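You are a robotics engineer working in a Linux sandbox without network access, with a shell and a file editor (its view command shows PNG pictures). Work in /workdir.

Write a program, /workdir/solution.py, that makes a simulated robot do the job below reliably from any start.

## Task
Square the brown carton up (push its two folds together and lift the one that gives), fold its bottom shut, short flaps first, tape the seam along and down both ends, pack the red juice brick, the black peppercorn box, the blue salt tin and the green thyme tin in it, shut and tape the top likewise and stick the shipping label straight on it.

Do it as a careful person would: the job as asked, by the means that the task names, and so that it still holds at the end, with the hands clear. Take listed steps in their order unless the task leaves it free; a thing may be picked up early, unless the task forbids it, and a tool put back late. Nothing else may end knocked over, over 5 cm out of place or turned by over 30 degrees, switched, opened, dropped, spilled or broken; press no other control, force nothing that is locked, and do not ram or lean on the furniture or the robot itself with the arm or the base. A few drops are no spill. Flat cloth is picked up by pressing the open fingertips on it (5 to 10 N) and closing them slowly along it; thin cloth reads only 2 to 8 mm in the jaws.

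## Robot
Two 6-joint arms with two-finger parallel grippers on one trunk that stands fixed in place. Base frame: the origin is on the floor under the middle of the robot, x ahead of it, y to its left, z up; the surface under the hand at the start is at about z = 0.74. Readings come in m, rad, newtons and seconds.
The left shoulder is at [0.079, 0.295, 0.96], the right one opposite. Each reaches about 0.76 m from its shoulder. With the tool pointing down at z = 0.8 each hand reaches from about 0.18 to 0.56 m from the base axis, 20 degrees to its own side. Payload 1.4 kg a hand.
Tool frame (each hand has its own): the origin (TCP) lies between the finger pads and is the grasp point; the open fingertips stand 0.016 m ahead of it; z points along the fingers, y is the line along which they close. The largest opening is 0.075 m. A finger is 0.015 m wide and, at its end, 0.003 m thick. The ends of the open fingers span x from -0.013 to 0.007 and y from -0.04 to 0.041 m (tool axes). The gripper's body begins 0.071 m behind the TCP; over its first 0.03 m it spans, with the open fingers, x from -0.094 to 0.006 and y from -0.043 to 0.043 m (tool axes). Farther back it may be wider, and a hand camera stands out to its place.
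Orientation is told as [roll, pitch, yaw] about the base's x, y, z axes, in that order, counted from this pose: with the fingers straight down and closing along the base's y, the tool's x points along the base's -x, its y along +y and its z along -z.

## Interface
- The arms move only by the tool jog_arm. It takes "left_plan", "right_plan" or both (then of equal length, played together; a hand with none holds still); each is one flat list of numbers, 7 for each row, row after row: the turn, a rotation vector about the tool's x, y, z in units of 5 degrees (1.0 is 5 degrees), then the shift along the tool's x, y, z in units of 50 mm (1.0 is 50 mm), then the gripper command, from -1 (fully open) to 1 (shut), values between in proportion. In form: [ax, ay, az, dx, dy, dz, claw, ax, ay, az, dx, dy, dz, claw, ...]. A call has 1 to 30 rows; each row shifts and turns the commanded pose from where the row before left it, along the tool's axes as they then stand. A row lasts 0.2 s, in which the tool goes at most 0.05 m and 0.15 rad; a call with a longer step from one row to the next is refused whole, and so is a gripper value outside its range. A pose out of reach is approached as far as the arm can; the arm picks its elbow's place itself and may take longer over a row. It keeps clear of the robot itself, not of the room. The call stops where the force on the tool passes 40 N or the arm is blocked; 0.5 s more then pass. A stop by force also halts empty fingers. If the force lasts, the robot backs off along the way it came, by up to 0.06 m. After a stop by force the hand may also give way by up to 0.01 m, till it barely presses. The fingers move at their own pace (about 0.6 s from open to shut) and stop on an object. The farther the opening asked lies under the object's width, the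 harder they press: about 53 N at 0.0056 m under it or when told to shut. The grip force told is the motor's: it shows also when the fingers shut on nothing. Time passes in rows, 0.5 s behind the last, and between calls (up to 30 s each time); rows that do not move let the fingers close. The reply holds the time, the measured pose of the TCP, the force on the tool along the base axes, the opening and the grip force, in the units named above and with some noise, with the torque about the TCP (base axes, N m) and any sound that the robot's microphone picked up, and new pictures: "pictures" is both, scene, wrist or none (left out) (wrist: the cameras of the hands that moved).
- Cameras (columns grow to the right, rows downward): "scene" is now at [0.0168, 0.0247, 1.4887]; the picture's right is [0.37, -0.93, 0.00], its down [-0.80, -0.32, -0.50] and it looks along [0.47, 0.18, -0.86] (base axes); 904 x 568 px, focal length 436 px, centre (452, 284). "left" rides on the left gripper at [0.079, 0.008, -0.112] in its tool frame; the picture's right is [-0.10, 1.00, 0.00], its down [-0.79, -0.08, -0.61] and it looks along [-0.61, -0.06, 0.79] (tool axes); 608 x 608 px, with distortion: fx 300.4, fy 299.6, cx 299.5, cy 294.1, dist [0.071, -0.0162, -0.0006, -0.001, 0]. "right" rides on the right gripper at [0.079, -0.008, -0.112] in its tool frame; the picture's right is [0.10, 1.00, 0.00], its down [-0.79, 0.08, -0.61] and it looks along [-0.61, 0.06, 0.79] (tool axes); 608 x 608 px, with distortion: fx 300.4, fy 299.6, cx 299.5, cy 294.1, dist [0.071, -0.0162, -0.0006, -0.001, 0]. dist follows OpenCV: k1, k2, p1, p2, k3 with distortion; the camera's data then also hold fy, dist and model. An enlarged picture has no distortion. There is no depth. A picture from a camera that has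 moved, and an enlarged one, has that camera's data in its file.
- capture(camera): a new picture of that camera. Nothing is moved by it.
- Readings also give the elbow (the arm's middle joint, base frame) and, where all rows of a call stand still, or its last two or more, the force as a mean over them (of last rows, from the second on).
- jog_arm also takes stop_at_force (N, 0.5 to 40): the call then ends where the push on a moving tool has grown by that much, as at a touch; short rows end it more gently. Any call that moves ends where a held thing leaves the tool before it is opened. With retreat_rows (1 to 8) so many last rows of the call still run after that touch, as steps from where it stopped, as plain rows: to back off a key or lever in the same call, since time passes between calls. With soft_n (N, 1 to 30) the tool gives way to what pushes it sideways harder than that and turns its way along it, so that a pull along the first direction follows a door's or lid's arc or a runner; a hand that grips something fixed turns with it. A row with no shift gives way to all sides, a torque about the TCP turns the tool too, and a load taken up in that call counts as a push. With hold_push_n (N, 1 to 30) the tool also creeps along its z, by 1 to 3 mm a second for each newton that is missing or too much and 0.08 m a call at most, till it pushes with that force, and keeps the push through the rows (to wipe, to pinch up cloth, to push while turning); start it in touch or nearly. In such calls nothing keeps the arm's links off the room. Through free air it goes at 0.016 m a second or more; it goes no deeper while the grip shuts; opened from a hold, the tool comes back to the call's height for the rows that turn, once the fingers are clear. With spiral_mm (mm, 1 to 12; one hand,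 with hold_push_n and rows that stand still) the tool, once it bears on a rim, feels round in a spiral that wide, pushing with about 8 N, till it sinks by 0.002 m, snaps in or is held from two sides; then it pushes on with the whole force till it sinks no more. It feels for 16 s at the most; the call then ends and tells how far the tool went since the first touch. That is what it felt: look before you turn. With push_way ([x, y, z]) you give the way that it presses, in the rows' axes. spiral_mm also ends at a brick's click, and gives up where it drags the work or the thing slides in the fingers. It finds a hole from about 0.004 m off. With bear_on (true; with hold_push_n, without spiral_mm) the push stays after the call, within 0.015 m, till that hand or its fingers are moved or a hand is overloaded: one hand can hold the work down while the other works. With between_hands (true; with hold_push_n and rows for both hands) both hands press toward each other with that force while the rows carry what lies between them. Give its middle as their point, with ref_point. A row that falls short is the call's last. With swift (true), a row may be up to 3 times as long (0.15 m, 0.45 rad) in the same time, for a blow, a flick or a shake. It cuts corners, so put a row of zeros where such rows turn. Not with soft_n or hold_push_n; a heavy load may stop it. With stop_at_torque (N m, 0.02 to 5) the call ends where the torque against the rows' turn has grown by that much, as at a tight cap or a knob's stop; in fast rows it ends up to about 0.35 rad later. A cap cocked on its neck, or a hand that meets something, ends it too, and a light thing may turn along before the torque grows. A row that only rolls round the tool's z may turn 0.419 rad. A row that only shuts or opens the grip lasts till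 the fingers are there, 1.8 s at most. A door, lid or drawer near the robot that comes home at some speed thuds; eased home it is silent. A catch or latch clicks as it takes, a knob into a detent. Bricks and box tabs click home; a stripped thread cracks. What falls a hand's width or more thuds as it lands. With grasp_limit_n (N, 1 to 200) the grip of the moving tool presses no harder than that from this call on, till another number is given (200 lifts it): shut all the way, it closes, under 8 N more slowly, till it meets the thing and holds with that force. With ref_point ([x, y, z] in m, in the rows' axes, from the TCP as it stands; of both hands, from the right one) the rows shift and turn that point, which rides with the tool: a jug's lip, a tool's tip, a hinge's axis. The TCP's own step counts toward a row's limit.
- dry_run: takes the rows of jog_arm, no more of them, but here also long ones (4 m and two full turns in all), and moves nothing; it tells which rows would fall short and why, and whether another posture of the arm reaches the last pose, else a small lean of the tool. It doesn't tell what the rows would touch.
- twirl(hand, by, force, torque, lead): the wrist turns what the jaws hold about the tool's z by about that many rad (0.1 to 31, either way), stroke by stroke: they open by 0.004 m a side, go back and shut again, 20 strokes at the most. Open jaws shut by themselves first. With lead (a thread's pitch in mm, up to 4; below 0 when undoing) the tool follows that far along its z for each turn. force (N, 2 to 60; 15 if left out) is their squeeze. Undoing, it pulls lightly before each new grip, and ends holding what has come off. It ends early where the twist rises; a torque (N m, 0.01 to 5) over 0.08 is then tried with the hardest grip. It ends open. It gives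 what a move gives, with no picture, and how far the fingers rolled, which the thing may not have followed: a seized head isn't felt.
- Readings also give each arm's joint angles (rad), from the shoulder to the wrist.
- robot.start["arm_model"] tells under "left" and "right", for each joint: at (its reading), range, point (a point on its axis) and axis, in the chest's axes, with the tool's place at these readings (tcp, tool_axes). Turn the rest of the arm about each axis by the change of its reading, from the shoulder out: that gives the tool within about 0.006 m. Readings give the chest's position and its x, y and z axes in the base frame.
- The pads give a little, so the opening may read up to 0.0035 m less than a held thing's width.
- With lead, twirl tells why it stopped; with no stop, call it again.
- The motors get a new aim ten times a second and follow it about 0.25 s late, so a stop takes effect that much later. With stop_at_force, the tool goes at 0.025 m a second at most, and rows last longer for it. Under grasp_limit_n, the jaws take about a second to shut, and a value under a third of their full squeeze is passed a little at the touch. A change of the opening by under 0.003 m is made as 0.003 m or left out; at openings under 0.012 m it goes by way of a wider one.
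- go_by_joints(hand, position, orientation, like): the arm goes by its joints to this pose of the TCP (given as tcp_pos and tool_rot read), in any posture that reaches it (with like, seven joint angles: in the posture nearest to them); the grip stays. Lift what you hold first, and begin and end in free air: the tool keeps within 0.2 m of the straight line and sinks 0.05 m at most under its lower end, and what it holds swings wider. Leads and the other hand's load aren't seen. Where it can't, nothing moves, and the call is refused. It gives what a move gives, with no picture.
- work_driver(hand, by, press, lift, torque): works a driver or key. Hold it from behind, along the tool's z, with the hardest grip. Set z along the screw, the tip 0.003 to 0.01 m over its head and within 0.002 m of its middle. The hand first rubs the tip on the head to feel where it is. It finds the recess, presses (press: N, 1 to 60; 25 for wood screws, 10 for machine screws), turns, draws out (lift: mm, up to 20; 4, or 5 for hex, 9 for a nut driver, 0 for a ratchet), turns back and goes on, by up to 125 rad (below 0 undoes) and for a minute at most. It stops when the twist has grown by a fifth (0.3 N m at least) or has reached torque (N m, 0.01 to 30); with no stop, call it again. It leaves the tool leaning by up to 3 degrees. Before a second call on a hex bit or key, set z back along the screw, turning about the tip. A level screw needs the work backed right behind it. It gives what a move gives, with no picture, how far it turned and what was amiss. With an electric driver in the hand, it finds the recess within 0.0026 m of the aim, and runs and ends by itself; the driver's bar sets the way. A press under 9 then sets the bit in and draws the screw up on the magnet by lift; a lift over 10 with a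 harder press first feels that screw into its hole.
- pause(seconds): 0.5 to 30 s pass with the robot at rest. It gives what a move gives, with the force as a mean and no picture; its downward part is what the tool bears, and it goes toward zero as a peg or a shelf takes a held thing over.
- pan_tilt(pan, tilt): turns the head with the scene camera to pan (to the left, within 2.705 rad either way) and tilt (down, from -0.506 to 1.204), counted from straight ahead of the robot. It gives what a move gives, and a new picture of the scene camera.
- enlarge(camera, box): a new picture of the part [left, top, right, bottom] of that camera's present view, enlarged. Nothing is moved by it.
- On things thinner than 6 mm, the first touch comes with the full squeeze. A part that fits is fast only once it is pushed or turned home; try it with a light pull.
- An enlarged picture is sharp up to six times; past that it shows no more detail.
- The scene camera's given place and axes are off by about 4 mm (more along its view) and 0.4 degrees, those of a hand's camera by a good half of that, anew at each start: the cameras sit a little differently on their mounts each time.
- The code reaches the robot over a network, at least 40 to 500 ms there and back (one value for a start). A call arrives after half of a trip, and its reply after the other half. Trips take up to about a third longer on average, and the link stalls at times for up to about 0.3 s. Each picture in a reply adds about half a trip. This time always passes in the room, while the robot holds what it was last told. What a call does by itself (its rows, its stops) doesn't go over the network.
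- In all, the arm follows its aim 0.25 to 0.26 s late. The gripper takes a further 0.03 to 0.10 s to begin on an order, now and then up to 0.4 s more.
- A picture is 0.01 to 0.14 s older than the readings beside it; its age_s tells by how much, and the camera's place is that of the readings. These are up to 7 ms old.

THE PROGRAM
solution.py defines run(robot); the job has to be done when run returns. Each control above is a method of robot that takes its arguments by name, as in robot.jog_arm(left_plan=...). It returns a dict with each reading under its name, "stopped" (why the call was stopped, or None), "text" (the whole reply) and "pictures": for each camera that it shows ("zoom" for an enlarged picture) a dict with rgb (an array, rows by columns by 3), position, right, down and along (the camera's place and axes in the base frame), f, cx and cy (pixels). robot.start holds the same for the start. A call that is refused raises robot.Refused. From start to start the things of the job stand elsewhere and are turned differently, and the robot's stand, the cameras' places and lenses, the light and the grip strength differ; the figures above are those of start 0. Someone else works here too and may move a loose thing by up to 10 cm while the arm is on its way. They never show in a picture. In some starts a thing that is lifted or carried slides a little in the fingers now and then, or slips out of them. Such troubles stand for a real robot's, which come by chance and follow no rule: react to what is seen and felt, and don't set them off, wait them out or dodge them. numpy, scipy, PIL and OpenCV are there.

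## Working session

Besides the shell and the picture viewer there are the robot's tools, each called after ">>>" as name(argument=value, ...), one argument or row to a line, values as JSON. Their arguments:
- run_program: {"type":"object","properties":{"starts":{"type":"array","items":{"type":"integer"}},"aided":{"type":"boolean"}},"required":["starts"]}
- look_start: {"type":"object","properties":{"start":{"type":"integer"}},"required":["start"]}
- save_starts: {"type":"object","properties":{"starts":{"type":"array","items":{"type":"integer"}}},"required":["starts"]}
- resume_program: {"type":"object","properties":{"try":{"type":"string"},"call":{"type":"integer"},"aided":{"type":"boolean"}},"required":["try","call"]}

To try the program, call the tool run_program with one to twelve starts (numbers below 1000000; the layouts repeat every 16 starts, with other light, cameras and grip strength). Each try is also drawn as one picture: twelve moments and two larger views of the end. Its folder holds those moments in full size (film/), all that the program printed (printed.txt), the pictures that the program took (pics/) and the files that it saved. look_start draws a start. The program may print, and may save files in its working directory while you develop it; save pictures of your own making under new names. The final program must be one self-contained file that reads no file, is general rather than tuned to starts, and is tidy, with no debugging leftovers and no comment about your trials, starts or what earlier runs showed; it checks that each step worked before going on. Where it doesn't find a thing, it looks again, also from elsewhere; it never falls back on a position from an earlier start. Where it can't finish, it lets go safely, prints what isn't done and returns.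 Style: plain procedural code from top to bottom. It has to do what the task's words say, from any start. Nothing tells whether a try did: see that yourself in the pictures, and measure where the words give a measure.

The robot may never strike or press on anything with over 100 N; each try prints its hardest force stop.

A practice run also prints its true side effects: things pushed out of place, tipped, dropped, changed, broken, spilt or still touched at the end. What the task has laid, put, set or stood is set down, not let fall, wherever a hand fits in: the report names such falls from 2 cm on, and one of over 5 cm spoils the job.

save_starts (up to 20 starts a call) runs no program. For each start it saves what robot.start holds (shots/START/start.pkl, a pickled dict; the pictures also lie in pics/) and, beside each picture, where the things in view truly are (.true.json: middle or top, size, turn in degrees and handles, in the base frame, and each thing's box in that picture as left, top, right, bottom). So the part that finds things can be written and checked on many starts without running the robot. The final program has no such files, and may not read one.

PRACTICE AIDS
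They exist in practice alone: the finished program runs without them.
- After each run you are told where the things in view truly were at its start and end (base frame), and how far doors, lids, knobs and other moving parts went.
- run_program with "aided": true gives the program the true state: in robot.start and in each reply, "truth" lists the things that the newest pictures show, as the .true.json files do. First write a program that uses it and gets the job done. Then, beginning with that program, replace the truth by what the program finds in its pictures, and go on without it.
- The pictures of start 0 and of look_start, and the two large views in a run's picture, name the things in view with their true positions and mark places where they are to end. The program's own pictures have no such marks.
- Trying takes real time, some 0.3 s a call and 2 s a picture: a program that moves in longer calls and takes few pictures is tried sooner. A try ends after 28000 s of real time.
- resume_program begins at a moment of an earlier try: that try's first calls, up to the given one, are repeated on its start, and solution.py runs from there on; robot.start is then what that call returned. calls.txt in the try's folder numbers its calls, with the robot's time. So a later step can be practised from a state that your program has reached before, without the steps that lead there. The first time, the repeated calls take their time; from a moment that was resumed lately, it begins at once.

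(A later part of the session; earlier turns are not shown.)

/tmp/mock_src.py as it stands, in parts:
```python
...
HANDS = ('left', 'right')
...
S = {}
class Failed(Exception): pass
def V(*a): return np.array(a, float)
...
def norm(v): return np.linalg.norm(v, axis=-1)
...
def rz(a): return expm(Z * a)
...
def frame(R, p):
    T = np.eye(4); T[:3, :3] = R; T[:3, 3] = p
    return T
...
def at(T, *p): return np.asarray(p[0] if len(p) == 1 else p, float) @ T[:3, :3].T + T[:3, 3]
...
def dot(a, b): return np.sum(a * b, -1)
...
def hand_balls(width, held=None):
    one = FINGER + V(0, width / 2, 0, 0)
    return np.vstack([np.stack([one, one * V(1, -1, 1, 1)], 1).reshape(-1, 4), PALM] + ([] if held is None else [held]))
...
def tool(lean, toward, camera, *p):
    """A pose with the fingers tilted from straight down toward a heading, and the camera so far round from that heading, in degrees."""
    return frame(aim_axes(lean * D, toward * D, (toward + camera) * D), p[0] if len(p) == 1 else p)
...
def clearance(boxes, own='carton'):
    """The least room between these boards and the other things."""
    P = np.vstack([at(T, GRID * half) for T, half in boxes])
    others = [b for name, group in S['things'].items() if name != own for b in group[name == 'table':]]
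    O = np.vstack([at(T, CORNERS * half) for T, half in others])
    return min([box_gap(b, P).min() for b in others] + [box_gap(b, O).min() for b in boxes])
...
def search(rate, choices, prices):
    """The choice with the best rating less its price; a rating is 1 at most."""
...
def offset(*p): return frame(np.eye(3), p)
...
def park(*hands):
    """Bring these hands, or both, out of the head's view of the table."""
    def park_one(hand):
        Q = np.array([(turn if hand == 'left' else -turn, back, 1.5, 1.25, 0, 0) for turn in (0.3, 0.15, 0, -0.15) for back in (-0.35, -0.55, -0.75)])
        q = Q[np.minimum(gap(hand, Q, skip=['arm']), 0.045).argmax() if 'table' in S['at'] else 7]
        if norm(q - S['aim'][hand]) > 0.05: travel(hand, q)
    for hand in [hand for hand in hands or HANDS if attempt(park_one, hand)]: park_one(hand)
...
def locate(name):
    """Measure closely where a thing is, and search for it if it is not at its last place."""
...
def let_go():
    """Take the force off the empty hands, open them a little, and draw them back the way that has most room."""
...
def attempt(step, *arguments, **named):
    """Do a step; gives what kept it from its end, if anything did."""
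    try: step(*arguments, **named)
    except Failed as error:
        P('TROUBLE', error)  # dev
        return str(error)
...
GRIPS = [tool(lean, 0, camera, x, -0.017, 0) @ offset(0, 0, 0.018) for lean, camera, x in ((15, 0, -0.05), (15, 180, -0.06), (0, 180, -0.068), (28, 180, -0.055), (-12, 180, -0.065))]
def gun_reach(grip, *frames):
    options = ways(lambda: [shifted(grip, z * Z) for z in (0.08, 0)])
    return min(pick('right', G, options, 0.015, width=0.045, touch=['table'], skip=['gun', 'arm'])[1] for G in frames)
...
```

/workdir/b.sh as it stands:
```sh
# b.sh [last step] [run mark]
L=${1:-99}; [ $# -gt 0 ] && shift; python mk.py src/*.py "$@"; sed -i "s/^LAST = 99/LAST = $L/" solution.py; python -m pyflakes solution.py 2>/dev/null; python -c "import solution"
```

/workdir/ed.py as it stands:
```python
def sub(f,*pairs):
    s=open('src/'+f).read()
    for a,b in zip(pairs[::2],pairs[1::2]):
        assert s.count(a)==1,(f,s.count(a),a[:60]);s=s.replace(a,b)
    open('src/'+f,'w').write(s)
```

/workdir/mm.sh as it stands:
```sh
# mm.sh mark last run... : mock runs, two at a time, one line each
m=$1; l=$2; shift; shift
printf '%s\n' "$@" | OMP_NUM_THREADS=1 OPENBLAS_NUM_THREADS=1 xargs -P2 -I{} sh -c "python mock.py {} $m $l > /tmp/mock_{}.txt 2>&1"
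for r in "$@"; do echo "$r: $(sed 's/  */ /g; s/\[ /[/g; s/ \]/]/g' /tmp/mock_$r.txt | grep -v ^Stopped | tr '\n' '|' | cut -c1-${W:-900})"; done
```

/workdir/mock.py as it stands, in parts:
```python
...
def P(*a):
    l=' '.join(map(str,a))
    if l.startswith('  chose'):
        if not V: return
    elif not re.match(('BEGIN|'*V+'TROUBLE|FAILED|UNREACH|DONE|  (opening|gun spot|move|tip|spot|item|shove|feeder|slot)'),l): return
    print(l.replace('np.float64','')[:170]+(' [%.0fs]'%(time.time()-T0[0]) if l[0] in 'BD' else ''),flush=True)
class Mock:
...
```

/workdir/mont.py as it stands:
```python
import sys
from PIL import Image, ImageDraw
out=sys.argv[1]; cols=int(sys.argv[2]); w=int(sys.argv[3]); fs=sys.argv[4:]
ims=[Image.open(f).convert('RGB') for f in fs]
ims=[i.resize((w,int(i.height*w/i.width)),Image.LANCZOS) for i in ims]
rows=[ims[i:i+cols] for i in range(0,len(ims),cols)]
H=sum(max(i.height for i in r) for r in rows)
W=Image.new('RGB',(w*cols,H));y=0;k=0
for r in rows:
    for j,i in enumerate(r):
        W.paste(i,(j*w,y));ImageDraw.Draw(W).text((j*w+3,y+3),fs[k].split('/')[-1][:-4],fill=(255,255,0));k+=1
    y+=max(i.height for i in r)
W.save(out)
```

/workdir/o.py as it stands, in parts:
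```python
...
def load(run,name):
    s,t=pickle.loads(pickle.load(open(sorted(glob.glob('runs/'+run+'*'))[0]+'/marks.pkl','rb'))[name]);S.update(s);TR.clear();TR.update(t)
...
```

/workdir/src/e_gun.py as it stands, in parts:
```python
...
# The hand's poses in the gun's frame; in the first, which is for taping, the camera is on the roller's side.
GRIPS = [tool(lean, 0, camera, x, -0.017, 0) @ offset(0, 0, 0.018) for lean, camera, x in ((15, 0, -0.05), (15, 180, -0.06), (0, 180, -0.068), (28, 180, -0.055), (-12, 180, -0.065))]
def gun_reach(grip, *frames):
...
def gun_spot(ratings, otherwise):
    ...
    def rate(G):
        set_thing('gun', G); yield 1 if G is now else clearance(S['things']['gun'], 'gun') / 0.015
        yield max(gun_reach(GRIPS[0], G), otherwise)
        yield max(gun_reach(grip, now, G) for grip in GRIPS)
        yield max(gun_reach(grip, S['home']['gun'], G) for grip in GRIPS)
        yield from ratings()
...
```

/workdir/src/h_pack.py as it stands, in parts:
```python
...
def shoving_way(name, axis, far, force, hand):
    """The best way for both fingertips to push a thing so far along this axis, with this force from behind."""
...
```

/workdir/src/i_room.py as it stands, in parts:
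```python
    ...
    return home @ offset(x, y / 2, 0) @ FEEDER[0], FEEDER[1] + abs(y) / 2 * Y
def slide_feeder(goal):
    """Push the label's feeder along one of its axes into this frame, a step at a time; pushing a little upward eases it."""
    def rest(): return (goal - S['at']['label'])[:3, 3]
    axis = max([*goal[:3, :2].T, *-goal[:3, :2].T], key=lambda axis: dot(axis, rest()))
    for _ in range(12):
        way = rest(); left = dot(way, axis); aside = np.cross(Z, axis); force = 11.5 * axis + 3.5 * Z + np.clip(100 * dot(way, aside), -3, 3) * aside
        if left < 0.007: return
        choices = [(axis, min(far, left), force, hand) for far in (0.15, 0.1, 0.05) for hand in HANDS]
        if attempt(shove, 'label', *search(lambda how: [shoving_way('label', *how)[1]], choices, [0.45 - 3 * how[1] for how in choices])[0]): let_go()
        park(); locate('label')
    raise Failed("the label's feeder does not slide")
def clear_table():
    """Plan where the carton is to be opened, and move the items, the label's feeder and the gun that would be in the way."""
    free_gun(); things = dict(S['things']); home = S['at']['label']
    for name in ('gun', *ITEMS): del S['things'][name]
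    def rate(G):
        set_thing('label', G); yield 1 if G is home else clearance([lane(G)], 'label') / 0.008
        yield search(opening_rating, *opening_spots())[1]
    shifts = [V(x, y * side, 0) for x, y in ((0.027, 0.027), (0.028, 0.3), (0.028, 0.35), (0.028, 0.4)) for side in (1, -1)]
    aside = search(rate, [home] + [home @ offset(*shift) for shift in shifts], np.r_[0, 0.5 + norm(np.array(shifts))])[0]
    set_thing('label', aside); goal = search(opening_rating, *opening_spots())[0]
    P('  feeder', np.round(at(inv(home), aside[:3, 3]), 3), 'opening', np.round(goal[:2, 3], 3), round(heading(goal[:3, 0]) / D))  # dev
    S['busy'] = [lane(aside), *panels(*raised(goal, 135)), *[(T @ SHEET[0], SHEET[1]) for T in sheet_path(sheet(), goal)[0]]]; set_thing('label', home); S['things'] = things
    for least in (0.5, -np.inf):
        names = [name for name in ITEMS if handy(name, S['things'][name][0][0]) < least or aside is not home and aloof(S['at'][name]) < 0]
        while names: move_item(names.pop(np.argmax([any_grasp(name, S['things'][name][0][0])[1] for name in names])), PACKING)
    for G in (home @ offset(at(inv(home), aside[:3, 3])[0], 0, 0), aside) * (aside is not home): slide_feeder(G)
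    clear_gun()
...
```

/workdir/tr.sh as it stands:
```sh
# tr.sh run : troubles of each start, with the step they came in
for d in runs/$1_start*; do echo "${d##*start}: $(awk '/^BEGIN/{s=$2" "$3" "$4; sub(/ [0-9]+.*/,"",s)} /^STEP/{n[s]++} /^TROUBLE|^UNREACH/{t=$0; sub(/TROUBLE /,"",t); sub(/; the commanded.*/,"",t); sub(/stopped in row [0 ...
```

```bash
cd /workdir; sh tr.sh 117 420; for s in 82 98 88 89 104 105; do echo == $s; grep -v chose runs/117_start$s/log.txt | grep "at label 0.[6-9]\|at label 1.0\|shove label\|gun spot\|feeder \[\|STEP draw_gun\|at gun 0.[5-9]" | sed 's/  */ /g; s/ err.*//; s/0\.815//; s/0\.769//; s/at label [0-9.]*/L/; s/shove label/S/; s/at gun [0-9.]*/G/' | uniq | tr '\n' '|' | cut -c1-900; echo; done
```

```text
100: [squaring the carton] 202:(right hand): the arm was blocked| [packing] 1155:the blue salt tin is not in the hand| 
101: [squaring the carton] 307:(left hand): the force on the tool passed its limit | [packing] 1218:(left hand): the held thing left the tool| 
102: [squaring the carton] 254:(right hand): the force on the tool passed its limit| [packing] 1132:the hands cannot reach that| 
104: [making room] 630:(left hand): the arm was blocked (hand on something | 672:(left hand): the arm was blocked (hand on something | 705:(left hand): the arm was blocked (hand on something | 738:(left hand): the arm was blocked (hand on something | 773:(left hand): the arm was blocked (hand on something | 807:(left hand): the arm was blocked (hand on something | 849:(left hand): the arm was blocked (hand on something | 
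105: [making room] 628:(right hand): the arm was blocked (hand on something| 674:(left hand): the arm was blocked (hand on something | 718:(left hand): the arm was blocked (hand on something | 767:(right hand): the arm was blocked (hand on something| 813:(right hand): the arm was blocked (hand on something| 903:the hand does not get down on the gun| 928:the hand does not get down on the gun| 952:the hand does not get down
82: [making room] 417:the label's feeder does not slide| 
88: [making room] 659:(right hand): the arm was blocked (hand on something| 703:(left hand): the arm was blocked (hand on something | 748:(left hand): the arm was blocked (hand on something | 783:(left hand): the arm was blocked (hand on something | 828:(left hand): the arm was blocked (hand on something | 950:the hand does not get down on the gun| 969:the hand does not get down on the gun| 988:the hand does not get down
89: [making room] 497:(right hand): the held thing left the tool| 704:(right hand): the arm was blocked (hand on something| 756:(right hand): the arm was blocked (hand on something| 800:(right hand): the arm was blocked (hand on something| 914:the hand does not get down on the gun| 938:the hand does not get down on the gun| 962:the hand does not get down on the gun| 977:the hand does not get down on the gun| 
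96: [folding the top] 1333:(left hand): the arm was blocked| [taping the top] 1465:(right hand): the held thing left the tool| 1540:the gun does not lie as it did| 1554:the gun does not lie as it did| 1569:the gun does not lie as it did| 1587:the gun does not lie as it did| 1607:the gun does not lie as it did| 1616:the gun does not lie as it did| 1625:the gun does not lie as it did| 1630:the gun does not lie as it did| 1
97: [making room] 97:(right hand): the held thing left the tool| 
98: [making room] 154:the green thyme tin does not lie as it did| 441:the label's feeder does not slide| 
99: [squaring the carton] 316:the walls do not give| [packing] 972:the red juice brick is not in the hand| 1016:(left hand): the held thing left the tool| 
== 82
 feeder [0.027 0.027 0. ] opening [ 0.44 -0.105] 8| S right [ 0.021 -0.017 0. ] 0.3| L [ 0.648 -0.238 ] -35| S right [0.019 0.024 0. ] -0.0| L [ 0.659 -0.224 ] -38| S right [0.008 0.01 0. ] -0.0| L [ 0.66 -0.223 ] -39| S right [0.007 0.009 0. ] -0.0| L [ 0.66 -0.223 ] -39| S right [0.007 0.009 0. ] -0.0| L [ 0.66 -0.222 ] -39| S right [0.007 0.009 0. ] -0.0| L [ 0.66 -0.222 ] -39| S right [0.007 0.009 0. ] -0.0| L [ 0.66 -0.222 ] -39| S right [0.007 0.009 0. ] -0.0| L [ 0.66 -0.222 ] -39| S right [0.007 0.009 0. ] -0.0| L [ 0.66 -0.222 ] -39| S right [0.007 0.009 0. ] -0.0| L [ 0.66 -0.222 ] -39| S right [0.007 0.009 0. ] -0.0| L [ 0.66 -0.222 ] -39| S right [0.007 0.008 0. ] -0.0| L [ 0.661 -0.221 ] -39| S right [0.006 0.008 0. ] -0.0| L [ 0.661 -0.221 ] -39|

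== 98
 feeder [0.027 0.027 0. ] opening [ 0.46 -0.13] 0| S right [ 0.021 -0.017 0. ] 0.3| L [ 0.644 -0.235 ] -36| S right [0.019 0.023 0. ] 0.2| L [ 0.652 -0.221 ] -33| S right [0.009 0.011 0. ] 0.1| L [ 0.656 -0.221 ] -34| S right [0.008 0.01 0. ] 0.2| L [ 0.656 -0.221 ] -35| S right [0.007 0.009 0. ] 0.2| L [ 0.656 -0.22 ] -35| S right [0.007 0.008 0. ] 0.2| L [ 0.657 -0.219 ] -35| S right [0.006 0.008 0. ] 0.2| L [ 0.657 -0.219 ] -35| S right [0.006 0.008 0. ] 0.2| L [ 0.657 -0.219 ] -35| S right [0.006 0.007 0. ] 0.2| L [ 0.657 -0.218 ] -36| S right [0.006 0.007 0. ] 0.2| L [ 0.657 -0.218 ] -36| S right [0.006 0.007 0. ] 0.2| L [ 0.657 -0.218 ] -36| S right [0.006 0.007 0. ] 0.2| L [ 0.657 -0.218 ] -36| S right [0.006 0.007 0. ] 0.2| L [ 0.657 -0.218 ] -36|

== 88
STEP draw_gun 103 172| G [ 0.021 -0.546 ] -36| feeder [ 0.028 -0.35 0. ] opening [ 0.42 -0.005] 32| S right [ 0.02 -0.02 0. ] 1.0| L [ 0.516 -0.163 ] -44| S right [-0.07 -0.071 -0. ] -0.4| L [ 0.501 -0.178 ] -38| S left [-0.106 -0.106 -0. ] -0.4| L [ 0.482 -0.202 ] -43| S left [-0.106 -0.106 -0. ] -0.4| L [ 0.477 -0.208 ] -44| S left [-0.106 -0.106 -0. ] -0.5| L [ 0.458 -0.228 ] -44| S left [-0.106 -0.106 -0. ] -0.4| L [ 0.447 -0.241 ] -43| S right [-0.106 -0.106 -0. ] -0.4| L [ 0.383 -0.319 ] -42| S right [-0.102 -0.102 -0. ] -0.3| L [ 0.321 -0.395 ] -42| S right [-0.033 -0.033 -0. ] -0.1| L [ 0.283 -0.43 ] -44| gun spot [ 0.001 -0.528] 156 1 ready 1.0| G [ 0.02 -0.544 ] -36| G [ 0.02 -0.545 ] -36| G [ 0.02 -0.543 ] -36| G [ 0.02 -0.545 ] -35| G [ 0.019 -0.543 ] -36| G [ 0.019 -0.544 ] -36|

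== 89
STEP draw_gun 104 162| G [ 0.02 -0.541 ] -37| feeder [ 0.028 -0.35 0. ] opening [ 0.42 -0.005] 32| S right [ 0.02 -0.02 0. ] 1.0| L [ 0.516 -0.163 ] -44| S right [-0.07 -0.071 -0. ] -0.4| L [ 0.477 -0.216 ] -33| S right [-0.07 -0.071 -0. ] -0.3| L [ 0.433 -0.274 ] -13| S right [-0.106 -0.107 -0. ] -0.2| L [ 0.412 -0.299 ] -19| S right [-0.106 -0.107 -0. ] -0.2| L [ 0.398 -0.315 ] -23| S right [-0.07 -0.071 -0. ] -0.2| L [ 0.366 -0.353 ] -28| S right [-0.076 -0.077 -0. ] -0.2| L [ 0.311 -0.427 ] -39| S right [-0.012 -0.012 -0. ] -0.2| L [ 0.294 -0.441 ] -43| gun spot [-0. -0.527] 155 1 ready 1.0| G [ 0.018 -0.539 ] -37| G [ 0.019 -0.541 ] -37| G [ 0.018 -0.538 ] -37| G [ 0.017 -0.54 ] -37| G [ 0.017 -0.537 ] -37| G [ 0.018 -0.541 ] -37|

== 104
STEP draw_gun 110 157| G [ 0.019 -0.532 ] -37| feeder [ 0.028 -0.4 0. ] opening [ 0.42 -0.055] 24| S right [ 0.02 -0.02 0. ] 1.0| L [ 0.513 -0.161 ] -44| S left [-0.106 -0.106 -0. ] -0.6| L [ 0.499 -0.181 ] -40| S left [-0.106 -0.106 -0. ] -0.4| L [ 0.493 -0.189 ] -41| S left [-0.106 -0.106 -0. ] -0.4| L [ 0.489 -0.194 ] -41| S left [-0.106 -0.106 -0. ] -0.4| L [ 0.485 -0.199 ] -42| S left [-0.106 -0.106 -0. ] -0.5| L [ 0.478 -0.207 ] -42| S left [-0.106 -0.106 -0. ] -0.5| L [ 0.463 -0.223 ] -43| S left [-0.106 -0.106 -0. ] -0.4| L [ 0.455 -0.234 ] -42| S left [-0.106 -0.106 -0. ] -0.5| L [ 0.448 -0.244 ] -42| S left [-0.106 -0.106 -0. ] -0.5| L [ 0.438 -0.255 ] -42| S right [-0.106 -0.106 -0. ] -0.5| L [ 0.369 -0.34 ] -43| S right [-0.106 -0.106 -0. ] -0.1| L [ 0.265 -0.45 ] -45| S right [-0.014 -0.014 -0. ] 0.5| L [ 0.255 -0.461 ] -42|

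== 105
STEP draw_gun 105 153| G [ 0.019 -0.541 ] -36| feeder [ 0.028 -0.4 0. ] opening [ 0.42 -0.055] 24| S right [ 0.02 -0.02 0. ] 1.0| L [ 0.51 -0.158 ] -44| S right [-0.106 -0.106 -0. ] -0.6| L [ 0.482 -0.184 ] -36| S left [-0.106 -0.106 -0. ] -0.4| L [ 0.476 -0.194 ] -41| S left [-0.106 -0.106 -0. ] -0.4| L [ 0.457 -0.216 ] -44| S right [-0.106 -0.106 -0. ] -0.4| L [ 0.429 -0.248 ] -43| S right [-0.106 -0.106 -0. ] -0.3| L [ 0.37 -0.322 ] -42| S right [-0.106 -0.106 -0. ] -0.2| L [ 0.29 -0.415 ] -46| S right [-0.043 -0.043 -0. ] 0.3| L [ 0.247 -0.463 ] -43| gun spot [ 0.024 -0.623] -39 1.0 ready 1.0| G [ 0.015 -0.54 ] -36| G [ 0.016 -0.541 ] -36| G [ 0.017 -0.539 ] -36| G [ 0.017 -0.539 ] -35| G [ 0.015 -0.54 ] -36| G [ 0.016 -0.538 ] -35|
```

```bash
cd /workdir; for s in 88 105; do grep -v chose runs/117_start$s/log.txt | sed -n '/gun spot/,$p' | grep -v "^   T\|^       l" | cut -c1-130 | head -13; done; grep -v chose runs/117_start96/log.txt | sed -n '/BEGIN taping the top/,$p' | grep -v "^   T\|^       l" | cut -c1-150 | grep -v "^#.* [lr] p=.0.[23].*1\.[12]" | head -60
```

```text
  gun spot [ 0.001 -0.528] 156 1 ready 1.0
STEP carry_gun 388 718
  search 1 price 0.08
#389 t=728.2 r p=[-0.0432 -0.5231  0.8342] F=[-1.8  0.5 -3. ] o=0.0550
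  at gun 0.73 [ 0.02  -0.544  0.769] -36 err [ 3 -1  0] 0.9
#391 t=730.1 r p=[-0.0457 -0.5156  0.7929] F=[-2.3  0.7 -4.3] o=0.0550
#392 t=731.0 r p=[-0.0464 -0.5168  0.7913] F=[-1.9  0.7 -3.7] o=0.0550
#393 t=732.6 r p=[-0.048  -0.5165  0.7614] F=[-2.9  0.5 -8.7] o=0.0550
#394 t=733.5 r p=[-0.0489 -0.5149  0.76  ] F=[ -3.7   0.4 -11.7] o=0.0550
#395 t=734.5 r p=[-0.048  -0.5149  0.76  ] F=[ -3.8   0.4 -12.1] o=0.0550
TROUBLE the hand does not get down on the gun
#396 t=735.4 l p=[0.2247 0.3586 1.2136] F=[ 0.1 -0.1  0. ] o=0.0750
#397 t=736.9 r p=[-0.0489 -0.5145  0.7604] F=[ 0.2 -0.  -0. ] o=0.0671
  gun spot [ 0.024 -0.623] -39 1.0 ready 1.0
STEP carry_gun 357 583
  search 1 price 0.08
#358 t=593.2 r p=[-0.0437 -0.5164  0.8344] F=[-1.9  0.6 -3.4] o=0.0549
  at gun 0.86 [ 0.015 -0.54   0.769] -36 err [-1 -2  0] 0.9
#360 t=594.8 r p=[-0.0514 -0.5113  0.7905] F=[-1.6  0.5 -2.4] o=0.0549
#361 t=595.6 r p=[-0.0509 -0.5106  0.7899] F=[-0.7  0.1 -0.8] o=0.0549
#362 t=597.0 r p=[-0.0528 -0.5141  0.7612] F=[-3.   0.5 -8.9] o=0.0549
#363 t=597.9 r p=[-0.0537 -0.5132  0.7604] F=[ -3.9   0.7 -12.3] o=0.0549
#364 t=598.7 r p=[-0.0539 -0.513   0.7603] F=[ -3.7   0.6 -12.1] o=0.0549
TROUBLE the hand does not get down on the gun
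sync left [0. 0. 0.] 599.5 t: 599.5
left_tcp_pos: [0.2244, 0.3248, 1.2337]
BEGIN taping the top 810 1319
STEP placed_step 810 1319
  at gun 0.87 [ 0.525 -0.413  0.769] 44 err [0 2 0] 0.5
#812 t=1323.9 r p=[ 0.5009 -0.454   0.8326] F=[ 0.8  0.2 -0.5] o=0.0551
  at gun 0.93 [ 0.527 -0.415  0.769] 44 err [2 0 0] 0.4
#814 t=1325.5 r p=[ 0.5128 -0.463   0.7975] F=[ 1.6  0.9 -2. ] o=0.0551
#815 t=1326.2 r p=[ 0.5061 -0.459   0.7898] F=[ 1.1  0.8 -1.2] o=0.0551
#816 t=1327.4 r p=[ 0.5092 -0.4602  0.7593] F=[ 1.4  0.7 -2.6] o=0.0551
#817 t=1328.2 r p=[ 0.5044 -0.4576  0.749 ] F=[ 0.7  0.6 -1.5] o=0.0551
#818 t=1329.0 r p=[ 0.5055 -0.4578  0.7505] F=[ 0.6  0.6 -1.1] o=0.0551
#819 t=1330.1 r p=[ 0.5064 -0.4584  0.7503] F=[ 0.5  0.6 -1. ] o=0.0218
#820 t=1331.9 r p=[ 0.516  -0.4565  0.8395] F=[-1.3 -0.9 -1.3] o=0.0000 stopped in row 6 (right hand): the held thing left the tool; the commanded pos
!! stopped in row 6 (right hand): the held thing left the tool; the commanded pose is now the measured one (array([-0.55,  0.86,  1.55,  0.63,  0.26, 
   ft [0.7, -0.9, -2.0] [-1.4, 1.2, -1.8]
TROUBLE stopped in row 6 (right hand): the held thing left the tool; the commanded pose is now the measured one
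sync left [-0.1  0.3  0. ] 1332.7 t: 1332.7
left_tcp_pos: [0.2182, 0.3487, 1.2333]
left_tool_rot: [-0.009, -1.143, 0.311]
left_ft_force: [0.5, 0.9, -0.3]
left_moment: [-0.01, 0.03, -0.
sync right [-0.4 -0.8 -4.2] 1333.5 t: 1333.5
left_tcp_pos: [0.2182, 0.3487, 1.2333]
left_tool_rot: [-0.009, -1.143, 0.311]
left_ft_force: [-0.1, 1.0, 0.4]
left_moment: [0.0, 0.01, -0.03
#824 t=1336.1 r p=[ 0.5086 -0.462   0.8315] F=[ 0.6  0.7 -2.7] o=0.0240
#825 t=1340.1 r p=[ 0.3236 -0.3815  1.1393] F=[-0.2 -0.1 -0.6] o=0.0240
sync right [-0.2 -0.2 -0.5] 1340.8 t: 1340.8
left_tcp_pos: [0.2182, 0.3488, 1.2333]
left_tool_rot: [-0.009, -1.143, 0.312]
left_ft_force: [-0.7, 0.5, 0.0]
left_moment: [0.0, 0.0, -0.02]
  shares [0.92 0.92]
  == measured 0.92 front wall err None K [ 0.446 -0.036  0.795] long axis 151.8 skew 90.0 [[90, 90, 90, 90], [46, 87, 43, 87]]
  watch gun 0.65 [-0.001 -0.01   0.   ]
  at gun 0.39 [ 0.525 -0.424  0.769] 49 err [  2   1 -10] 1.5
#830 t=1343.9 r p=[ 0.4268 -0.3659  1.0119] F=[ 0.  -0.4  0.3] o=0.0746
#832 t=1346.2 r p=[ 0.322  -0.3821  1.1381] F=[-0.1  0.7 -0.4] o=0.0746
  at gun 0.49 [ 0.528 -0.419  0.769] 46 err [  5   6 -10] -1.6
#835 t=1351.5 r p=[ 0.466  -0.4496  1.0066] F=[ 0.1 -0.2 -0.2] o=0.0746
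#837 t=1353.6 r p=[ 0.3227 -0.3831  1.1401] F=[ 0.2 -0.1 -0.9] o=0.0746
  hunt gun 0.73
#839 t=1357.5 r p=[ 0.4582 -0.49    1.0543] F=[0.9 0.6 0.1] o=0.0746
#841 t=1360.8 r p=[ 0.3195 -0.3808  1.137 ] F=[ 0.6 -0.6 -0.4] o=0.0746
  hunt gun 0.79
  at gun  [ 0.528 -0.422  0.769] 52 err [  5   3 -10] 4.4
  at gun 0.65 [ 0.531 -0.429  0.769] 55 err [  8  -4 -10] 7.1
STEP placed_step 842 1361
STEP <lambda> 842 1361
  move right [ 0.435 -0.045  0.795] 160 0.6
#845 t=1368.5 r p=[0.4007 0.0372 0.8819] F=[ 2.9  1.  -1. ] o=0.0397
#846 t=1369.3 r p=[0.4003 0.0382 0.8819] F=[ 2.2  0.7 -0.9] o=0.0397
#847 t=1370.5 r p=[0.3999 0.0383 0.8803] F=[ 2.   0.5 -0.5] o=0.0026
#848 t=1371.4 r p=[0.3795 0.021  0.8808] F=[-1.7  0.   0.9] o=0.0026
#849 t=1372.2 r p=[0.3793 0.0208 0.8803] F=[-1.   0.1  0.6] o=0.0026
#850 t=1373.0 r p=[0.3788 0.0205 0.8807] F=[-1.7  0.1  0.9] o=0.0026
#854 t=1381.5 r p=[ 0.3207 -0.3815  1.1322] F=[-1.3  0.6  1.6] o=0.0296
  shares [0.89 0.89]
  == measured 0.89 front wall err None K [ 0.435 -0.048  0.795] long axis 159.0 skew 90.1 [[90, 90, 90, 90], [46, 87, 42, 87]]
  at gun 0.64 [ 0.531 -0.429  0.769] 55 err [  8  -4 -10] 7.1
```

```bash
cd /workdir; ls runs/117_start96/fit_8*gun* | head -12 | tr '\n' ' '; grep -v chose runs/117_start96/log.txt | sed -n '/BEGIN taping the top/,$p' | grep "at gun\|TROUBLE" | cut -c1-80 | sed -n '8,22p'; sed -n 1,32p src/c_find.py | cut -c1-330; f=$(ls runs/117_start96/fit_8*gun* | sed -n '1p;2p;3p;4p;5p;8p'); python mont.py m.png 3 500 $f
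```

```text
runs/117_start96/fit_811_gun.jpg runs/117_start96/fit_813_gun.jpg runs/117_start96/fit_829_gun.jpg runs/117_start96/fit_832_gun.jpg runs/117_start96/fit_842_gun.jpg runs/117_start96/fit_857_gun.jpg runs/117_start96/fit_859_gun.jpg runs/117_start96/fit_864_gun.jpg runs/117_start96/fit_866_gun.jpg runs/117_start96/fit_871_gun.jpg runs/117_start96/fit_873_gun.jpg runs/117_start96/fit_881_gun.jpg   at gun 0.64 [ 0.531 -0.429  0.769] 55 err [  8  -4 -10] 7.1
  at gun 0.23 [ 0.53  -0.422  0.769] 54 err [  7   3 -10] 5.5
TROUBLE the gun does not lie as it did
  at gun 0.65 [ 0.531 -0.429  0.769] 55 err [  8  -4 -10] 7.1
  at gun 0.22 [ 0.531 -0.422  0.769] 56 err [  8   3 -10] 7.8
TROUBLE the gun does not lie as it did
  at gun 0.64 [ 0.531 -0.429  0.769] 55 err [  8  -4 -10] 7.1
  at gun 0.31 [ 0.529 -0.422  0.769] 52 err [  6   3 -10] 3.8
TROUBLE the gun does not lie as it did
  at gun 0.65 [ 0.531 -0.429  0.769] 55 err [  8  -4 -10] 7.1
TROUBLE the gun does not lie as it did
  at gun 0.64 [ 0.531 -0.429  0.769] 55 err [  8  -4 -10] 7.1
  at gun 0.24 [ 0.53  -0.422  0.769] 54 err [  7   3 -10] 6.5
TROUBLE the gun does not lie as it did
  at gun 0.65 [ 0.531 -0.429  0.769] 55 err [  8  -4 -10] 7.1
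# ---- the things, and where they are
LENGTH, WIDTH, HEIGHT, FLAP, BOARD = 0.21, 0.15, 0.106, 0.0755, 0.0035
LABEL = V(0.114, 0.076)
ITEMS = {'red juice brick': V(0.085, 0.048, 0.036), 'blue salt tin': V(0.052, 0.052, 0.04), 'green thyme tin': V(0.046, 0.046, 0.038), 'black peppercorn box': V(0.068, 0.044, 0.03)}
def offset(*p): return frame(np.eye(3), p)
def panels(K, skew=np.pi / 2, flaps=np.zeros((2, 4))):
    """The carton's boards as boxes: 4 walls (front, left, back, right), their bottom flaps, their top flaps."""
    d = V(-np.cos(skew), np.sin(skew), 0) * WIDTH / 2
    ring = [-X * LENGTH / 2 - d, X * LENGTH / 2 - d, X * LENGTH / 2 + d, -X * LENGTH / 2 + d]
    walls, lids = [], [[], []]
    for i in range(4):
        p, q = ring[i], ring[(i + 1) % 4]; u = unit(q - p); out = V(u[1], -u[0], 0); mid = (p + q + out * BOARD) / 2; h = HEIGHT / 2 - 0.004 * (i % 2)
        walls.append(box(K @ frame(np.transpose([u, Z, out]), mid), norm(q - p), 2 * h, BOARD))
        for end, up in enumerate((-1, 1)):
            c, s = np.cos(flaps[end][i]), np.sin(flaps[end][i]); v = c * up * Z - s * out
            lids[end].append(box(K @ frame(np.transpose([u, v, c * up * out + s * Z]), mid + up * h * Z + v * FLAP / 2), norm(q - p) - 0.006, FLAP, BOARD))
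    return walls + lids[0] + lids[1]
def lying(C, skew):
    """The frame of the carton lying on its front wall. C is that wall's frame: x toward the top flaps, y toward the left fold."""
    R = C[:3, [1, 2, 0]]
    return frame(R, C[:3, 3] + BOARD * Z + R @ V(-np.cos(skew), np.sin(skew), 0) * WIDTH / 2)
TOP = box(offset(0, 0, -0.012), 0.7, 0.95, 0.024)
LEAFLET = box(frame(ry(-60 * D), (0.076, 0, 0.132)), 0.305, 0.42, 0.003)
FEEDER, PEEL_BAR = box(offset(0.032, 0, -0.0375), 0.104, 0.12, 0.075), box(offset(-0.026, 0, -0.004), 0.014, 0.1, 0.008)
ROLL, HANDLE = box(offset(0.0345, 0.0075, 0), 0.108, 0.108, 0.048), box(offset(-0.089, -0.017, 0), 0.125, 0.019, 0.028)
SHEET = box(offset(0, -WIDTH / 2, 0.005), HEIGHT + 2 * FLAP, LENGTH + WIDTH, 0.01)
# For each kind: its colour, its height, its plates to scan for, its bodies, the turns to try, its obstacles.
KINDS = {'table': ('grey', 0, [TOP], solids([TOP]), np.arange(-60, 61, 2.5), [box(offset(0, 0, -0.1), 4, 4, 0.2), box(offset(0, 0.625, 0), 4, 0.3, 4), box(offset(0.5, 0, 0), 0.3, 4, 4), box(offset(0, -1.005, 0), 0.7, 1, 0.085)]),
         'leaflet': ('white', 0, [LEAFLET], solids([LEAFLET]), np.arange(-30, 31, 5), [LEAFLET, box(offset(0.14, 0, 0.08), 0.1, 0.42, 0.16)]),
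         'label': ('white', 0.075, [box(np.eye(4), *LABEL, 0)], solids([box(np.eye(4), *LABEL, 0.0005)]), np.arange(-60, 61, 8), [FEEDER, PEEL_BAR, box(offset(-0.045, 0, 0), 0.024, 0.08, 0.004)]),
         'gun': ('brown', 0.029, [ROLL, HANDLE], solids([ROLL], CYLINDER) + solids([HANDLE]), np.arange(0, 360, 6),
                 [box(offset(0.0345, 0.0075, 0), 0.11, 0.11, 0.058), box(offset(0.12, -0.03, 0), 0.07, 0.065, 0.058), box(offset(-0.09, -0.017, 0), 0.13, 0.024, 0.034)]),
```

View /workdir/m.png

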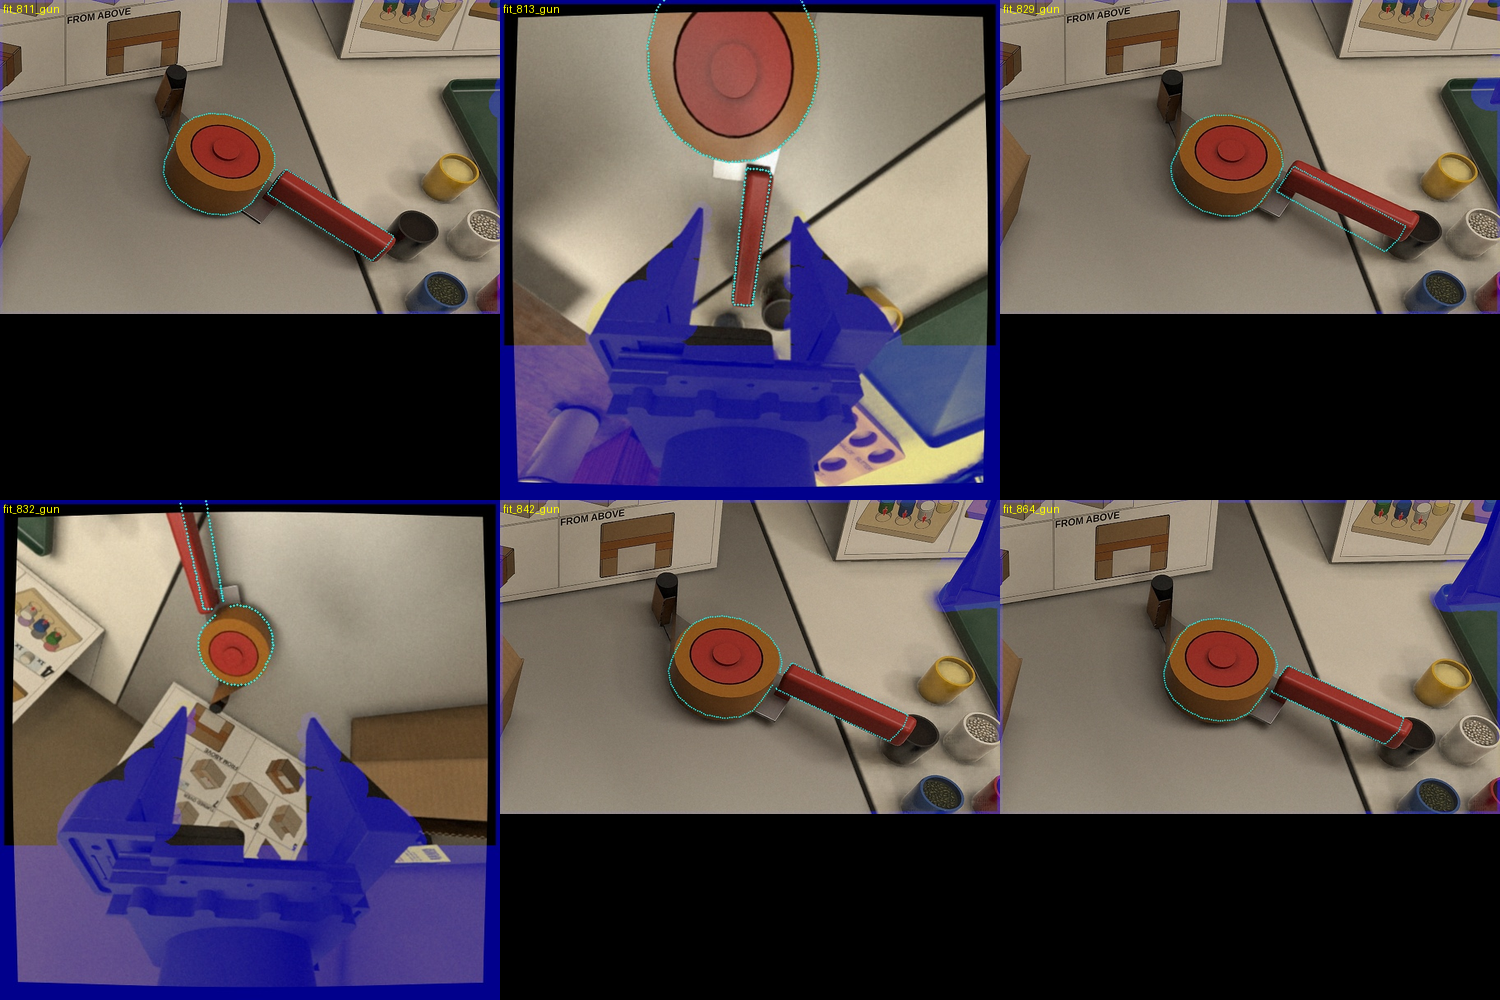

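```bash
cd /workdir; cat > x54.py <<'E'
from o import *
load('117_start88','s1'); S['quiet']=True
def roomy(g):
    b=hand_balls(0.055); Pn=at(g,b[:,:3]); d=norm(Pn[:,:2]-V(0.0345,0.0075))-0.054; z=Pn[:,2]-0.024
    return np.round((np.hypot(np.maximum(d,0),np.maximum(z,0))+np.minimum(np.maximum(d,z),0)-b[:,3]).min(),4)
print([roomy(g) for g in GRIPS])
G=frame(rz(-36*D),V(0.02,-0.541,0.769)); H=frame(rz(-22*D),V(0.018,-0.514,0.769))
print([round(gun_reach(g,G),1) for g in GRIPS],[round(gun_reach(g,H),1) for g in GRIPS])
for lean,x in itertools.product((-12,-6,0),(-0.065,-0.07,-0.075,-0.08)):
    g=tool(lean, 0, 180, x, -0.017, 0) @ offset(0, 0, 0.016); print(lean,x,roomy(g),round(gun_reach(g,G),1),round(gun_reach(g,H),1))
for lean,x in itertools.product((-12,-20,0),(-0.06,-0.07)):
    g=tool(lean, 0, 0, x, -0.017, 0) @ offset(0, 0, 0.018); print('cam0',lean,x,roomy(g),round(gun_reach(g,G),1),round(gun_reach(g,H),1))
E
python x54.py | sed 's/np.float64//g'
```

```text
[(0.0218), (0.014), (0.0064), (0.0174), (-0.0056)]
[(-0.6), (-0.2), (0.6), (-0.6), (1.0)] [(-0.4), (0.6), (1.0), (0.3), (1.0)]
-12 -0.065 -0.005 1.0 1.0
-12 -0.07 -0.0007 1.0 1.0
-12 -0.075 0.0028 1.0 1.0
-12 -0.08 0.0028 1.0 1.0
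-6 -0.065 0.0004 1.0 1.0
-6 -0.07 0.004 1.0 1.0
-6 -0.075 0.0083 0.8 1.0
-6 -0.08 0.0097 0.6 1.0
0 -0.065 0.0058 0.7 1.0
0 -0.07 0.0092 0.5 1.0
0 -0.075 0.0133 0.3 0.9
0 -0.08 0.0163 0.1 0.8
cam0 -12 -0.06 0.0292 0.2 0.0
cam0 -12 -0.07 0.0389 -0.2 -0.2
cam0 -20 -0.06 0.0246 0.6 0.3
cam0 -20 -0.07 0.0343 0.2 0.0
cam0 0 -0.06 0.0356 -0.3 -0.3
cam0 0 -0.07 0.0456 -0.7 -0.5
```

```bash
cd /workdir; python - <<'E'
from ed import sub
sub('e_gun.py', "(-12, 180, -0.065))]", "(-6, 180, -0.071))]", "clearance(S['things']['gun'], 'gun') / 0.015", "clearance(S['things']['gun'], 'gun') / 0.03")
s=open('src/i_room.py').read(); a=s.index('def slide_feeder'); b=s.index('def clear_table')
s=s[:a]+'''def slide_feeder(goal):
    """Push the label's feeder along one of its axes into this frame, a step at a time; pushing a little upward eases it."""
    def rest(): return (goal - S['at']['label'])[:3, 3]
    axis = max([*goal[:3, :2].T, *-goal[:3, :2].T], key=lambda axis: dot(axis, rest())); aside = np.cross(Z, axis); doubt = {'left': 0.25, 'right': 0}
    for tries in range(20):
        way = dot(rest(), axis); force = 11.5 * axis + 3.5 * Z + np.clip(100 * dot(rest(), aside), -3, 3) * aside
        if way < 0.01: return
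        choices = [(axis, min(far, way + min(0.006 * tries, 0.014)), force, hand) for far in (0.15, 0.1, 0.05) for hand in HANDS]
        how = search(lambda how: [shoving_way('label', *how)[1]], choices, [0.45 - 3 * far + doubt[hand] for _, far, _, hand in choices])[0]
        if attempt(shove, 'label', *how): let_go()
        park(); locate('label'); doubt[how[3]] += 0.15 * (dot(rest(), axis) > way - 0.012)
    raise Failed("the label's feeder does not slide")
'''+s[b:]
open('src/i_room.py','w').write(s)
E
W=2500 sh mm.sh s1 99 117_start88 117_start98; sh b.sh
```

```text
117_start88:  feeder [0.028 -0.35 0.] opening [0.42 -0.005] 32| item red juice brick right [0.416 -0.087] [0.186 -0.709] (-8, 0.5, 0) 1| item blue salt tin right [0.529 -0.018] [0.257 -0.815] (22, 0.5, 0) 1| item green thyme tin right [0.366 -0.005] [0.204 -0.55] (0, 0.5, 0) 1| item black peppercorn box left [0.42 0.149] [0.274 0.016] (0, 0.5, 0) 0.3| item black peppercorn box right [0.274 0.016] [0.257 -0.709] (0, 0.5, 0) 0.14| shove label right [0.02 -0.02 0.] 1.0| low shove [-0.4]| shove label right [-0.07 -0.071 -0.] -0.4| low shove [-0.4]| shove label right [-0.106 -0.106 -0.] -0.4| low shove [0.0]| shove label right [-0.07 -0.071 -0.] 0.0| opening [0.42 -0.005] 32 0.96 []| gun spot [0.001 -0.528] 156 0.86 ready 1.0| opening spot [0.42 -0.005] 32 0.96| move left [0.405 -0.045 0.868] 155 1.0| low tip_over [3.1, -0.3, 0.2]| tip [0.4 0.] -0.3176210083909968| move left [0.435 -0.045 0.795] 155 0.9| low bend_flap [1.0, -0.4]|TROUBLE the hands cannot reach that| low bend_flap [1.0, -0.4]| slot red juice brick [-0.05 0.034 0.] 0.84 right (0, 0.5, 0) 1| slot black peppercorn box [-0.05 -0.034 0.] 0.91 right (0, 0.5, 0) 0.91| slot blue salt tin [0.035 0.034 0.] 0.98 right (22, 0.5, 0) 0.98| slot green thyme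 tin [0.035 -0.034 0.] 0.51 right (15, 0.5, 0) 0.55| spot [0.435 0.045 0.795]| low shove [0.3]| shove label right [0.106 0.106 0.] 0.3| shove label right [0.035 0.035 0.] 1.0| shove label right [0.106 0.106 0.] 0.5|DONE [165s]|
117_start98:  feeder [0.027 0.027 0.] opening [0.46 -0.13] 0| item red juice brick right [0.42 -0.03] [0.33 -0.535] (0, 0.5, 0) 0.97| item blue salt tin right [0.503 -0.12] [0.278 -0.765] (0, 0.5, 0) 1| item green thyme tin right [0.652 -0.038] [0.012 -0.536] (40, 0.5, 0) 0.5| low carry_item [0.4]| item black peppercorn box right [0.574 -0.088] [0.083 -0.607] (-24, 0.5, 14) 0.4| low shove [0.3]| shove label right [0.021 -0.017 0.] 0.3| low shove [0.2]| shove label right [0.017 0.021 0.] 0.2| opening [0.46 -0.13] 0 0.96 []| gun spot [0.164 -0.554] -44 0.6 ready -68.0| opening spot [0.46 -0.13] 0 0.96| low move_carton [0.3]| move left [0.405 -0.065 0.868] 155 0.33| move left [0.405 -0.065 0.868] 155 1.0| gun spot [0.233 -0.437] 36 1 ready 1.0| low tip_over [1.7, 0.2, 0.8]| tip [0.43 -0.02] 0.19999999999999996| move left [0.45 -0.045 0.795] 160 0.9| slot red juice brick [-0.05 0.034 0.] 0.81 right (0, 0.5, 0) 1| slot black peppercorn box [-0.05 -0.034 0.] 0.91 right (0, 0.5, 0) 0.91| slot blue salt tin [0.035 0.034 0.] 0.19 right (15, 0.5, 0) 0.98| slot green thyme tin [0.035 -0.034 0.] 0.57 right (15, 0.5, 0) 0.58| spot [0.371 -0.176 0.795]|DONE [97s]|
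```

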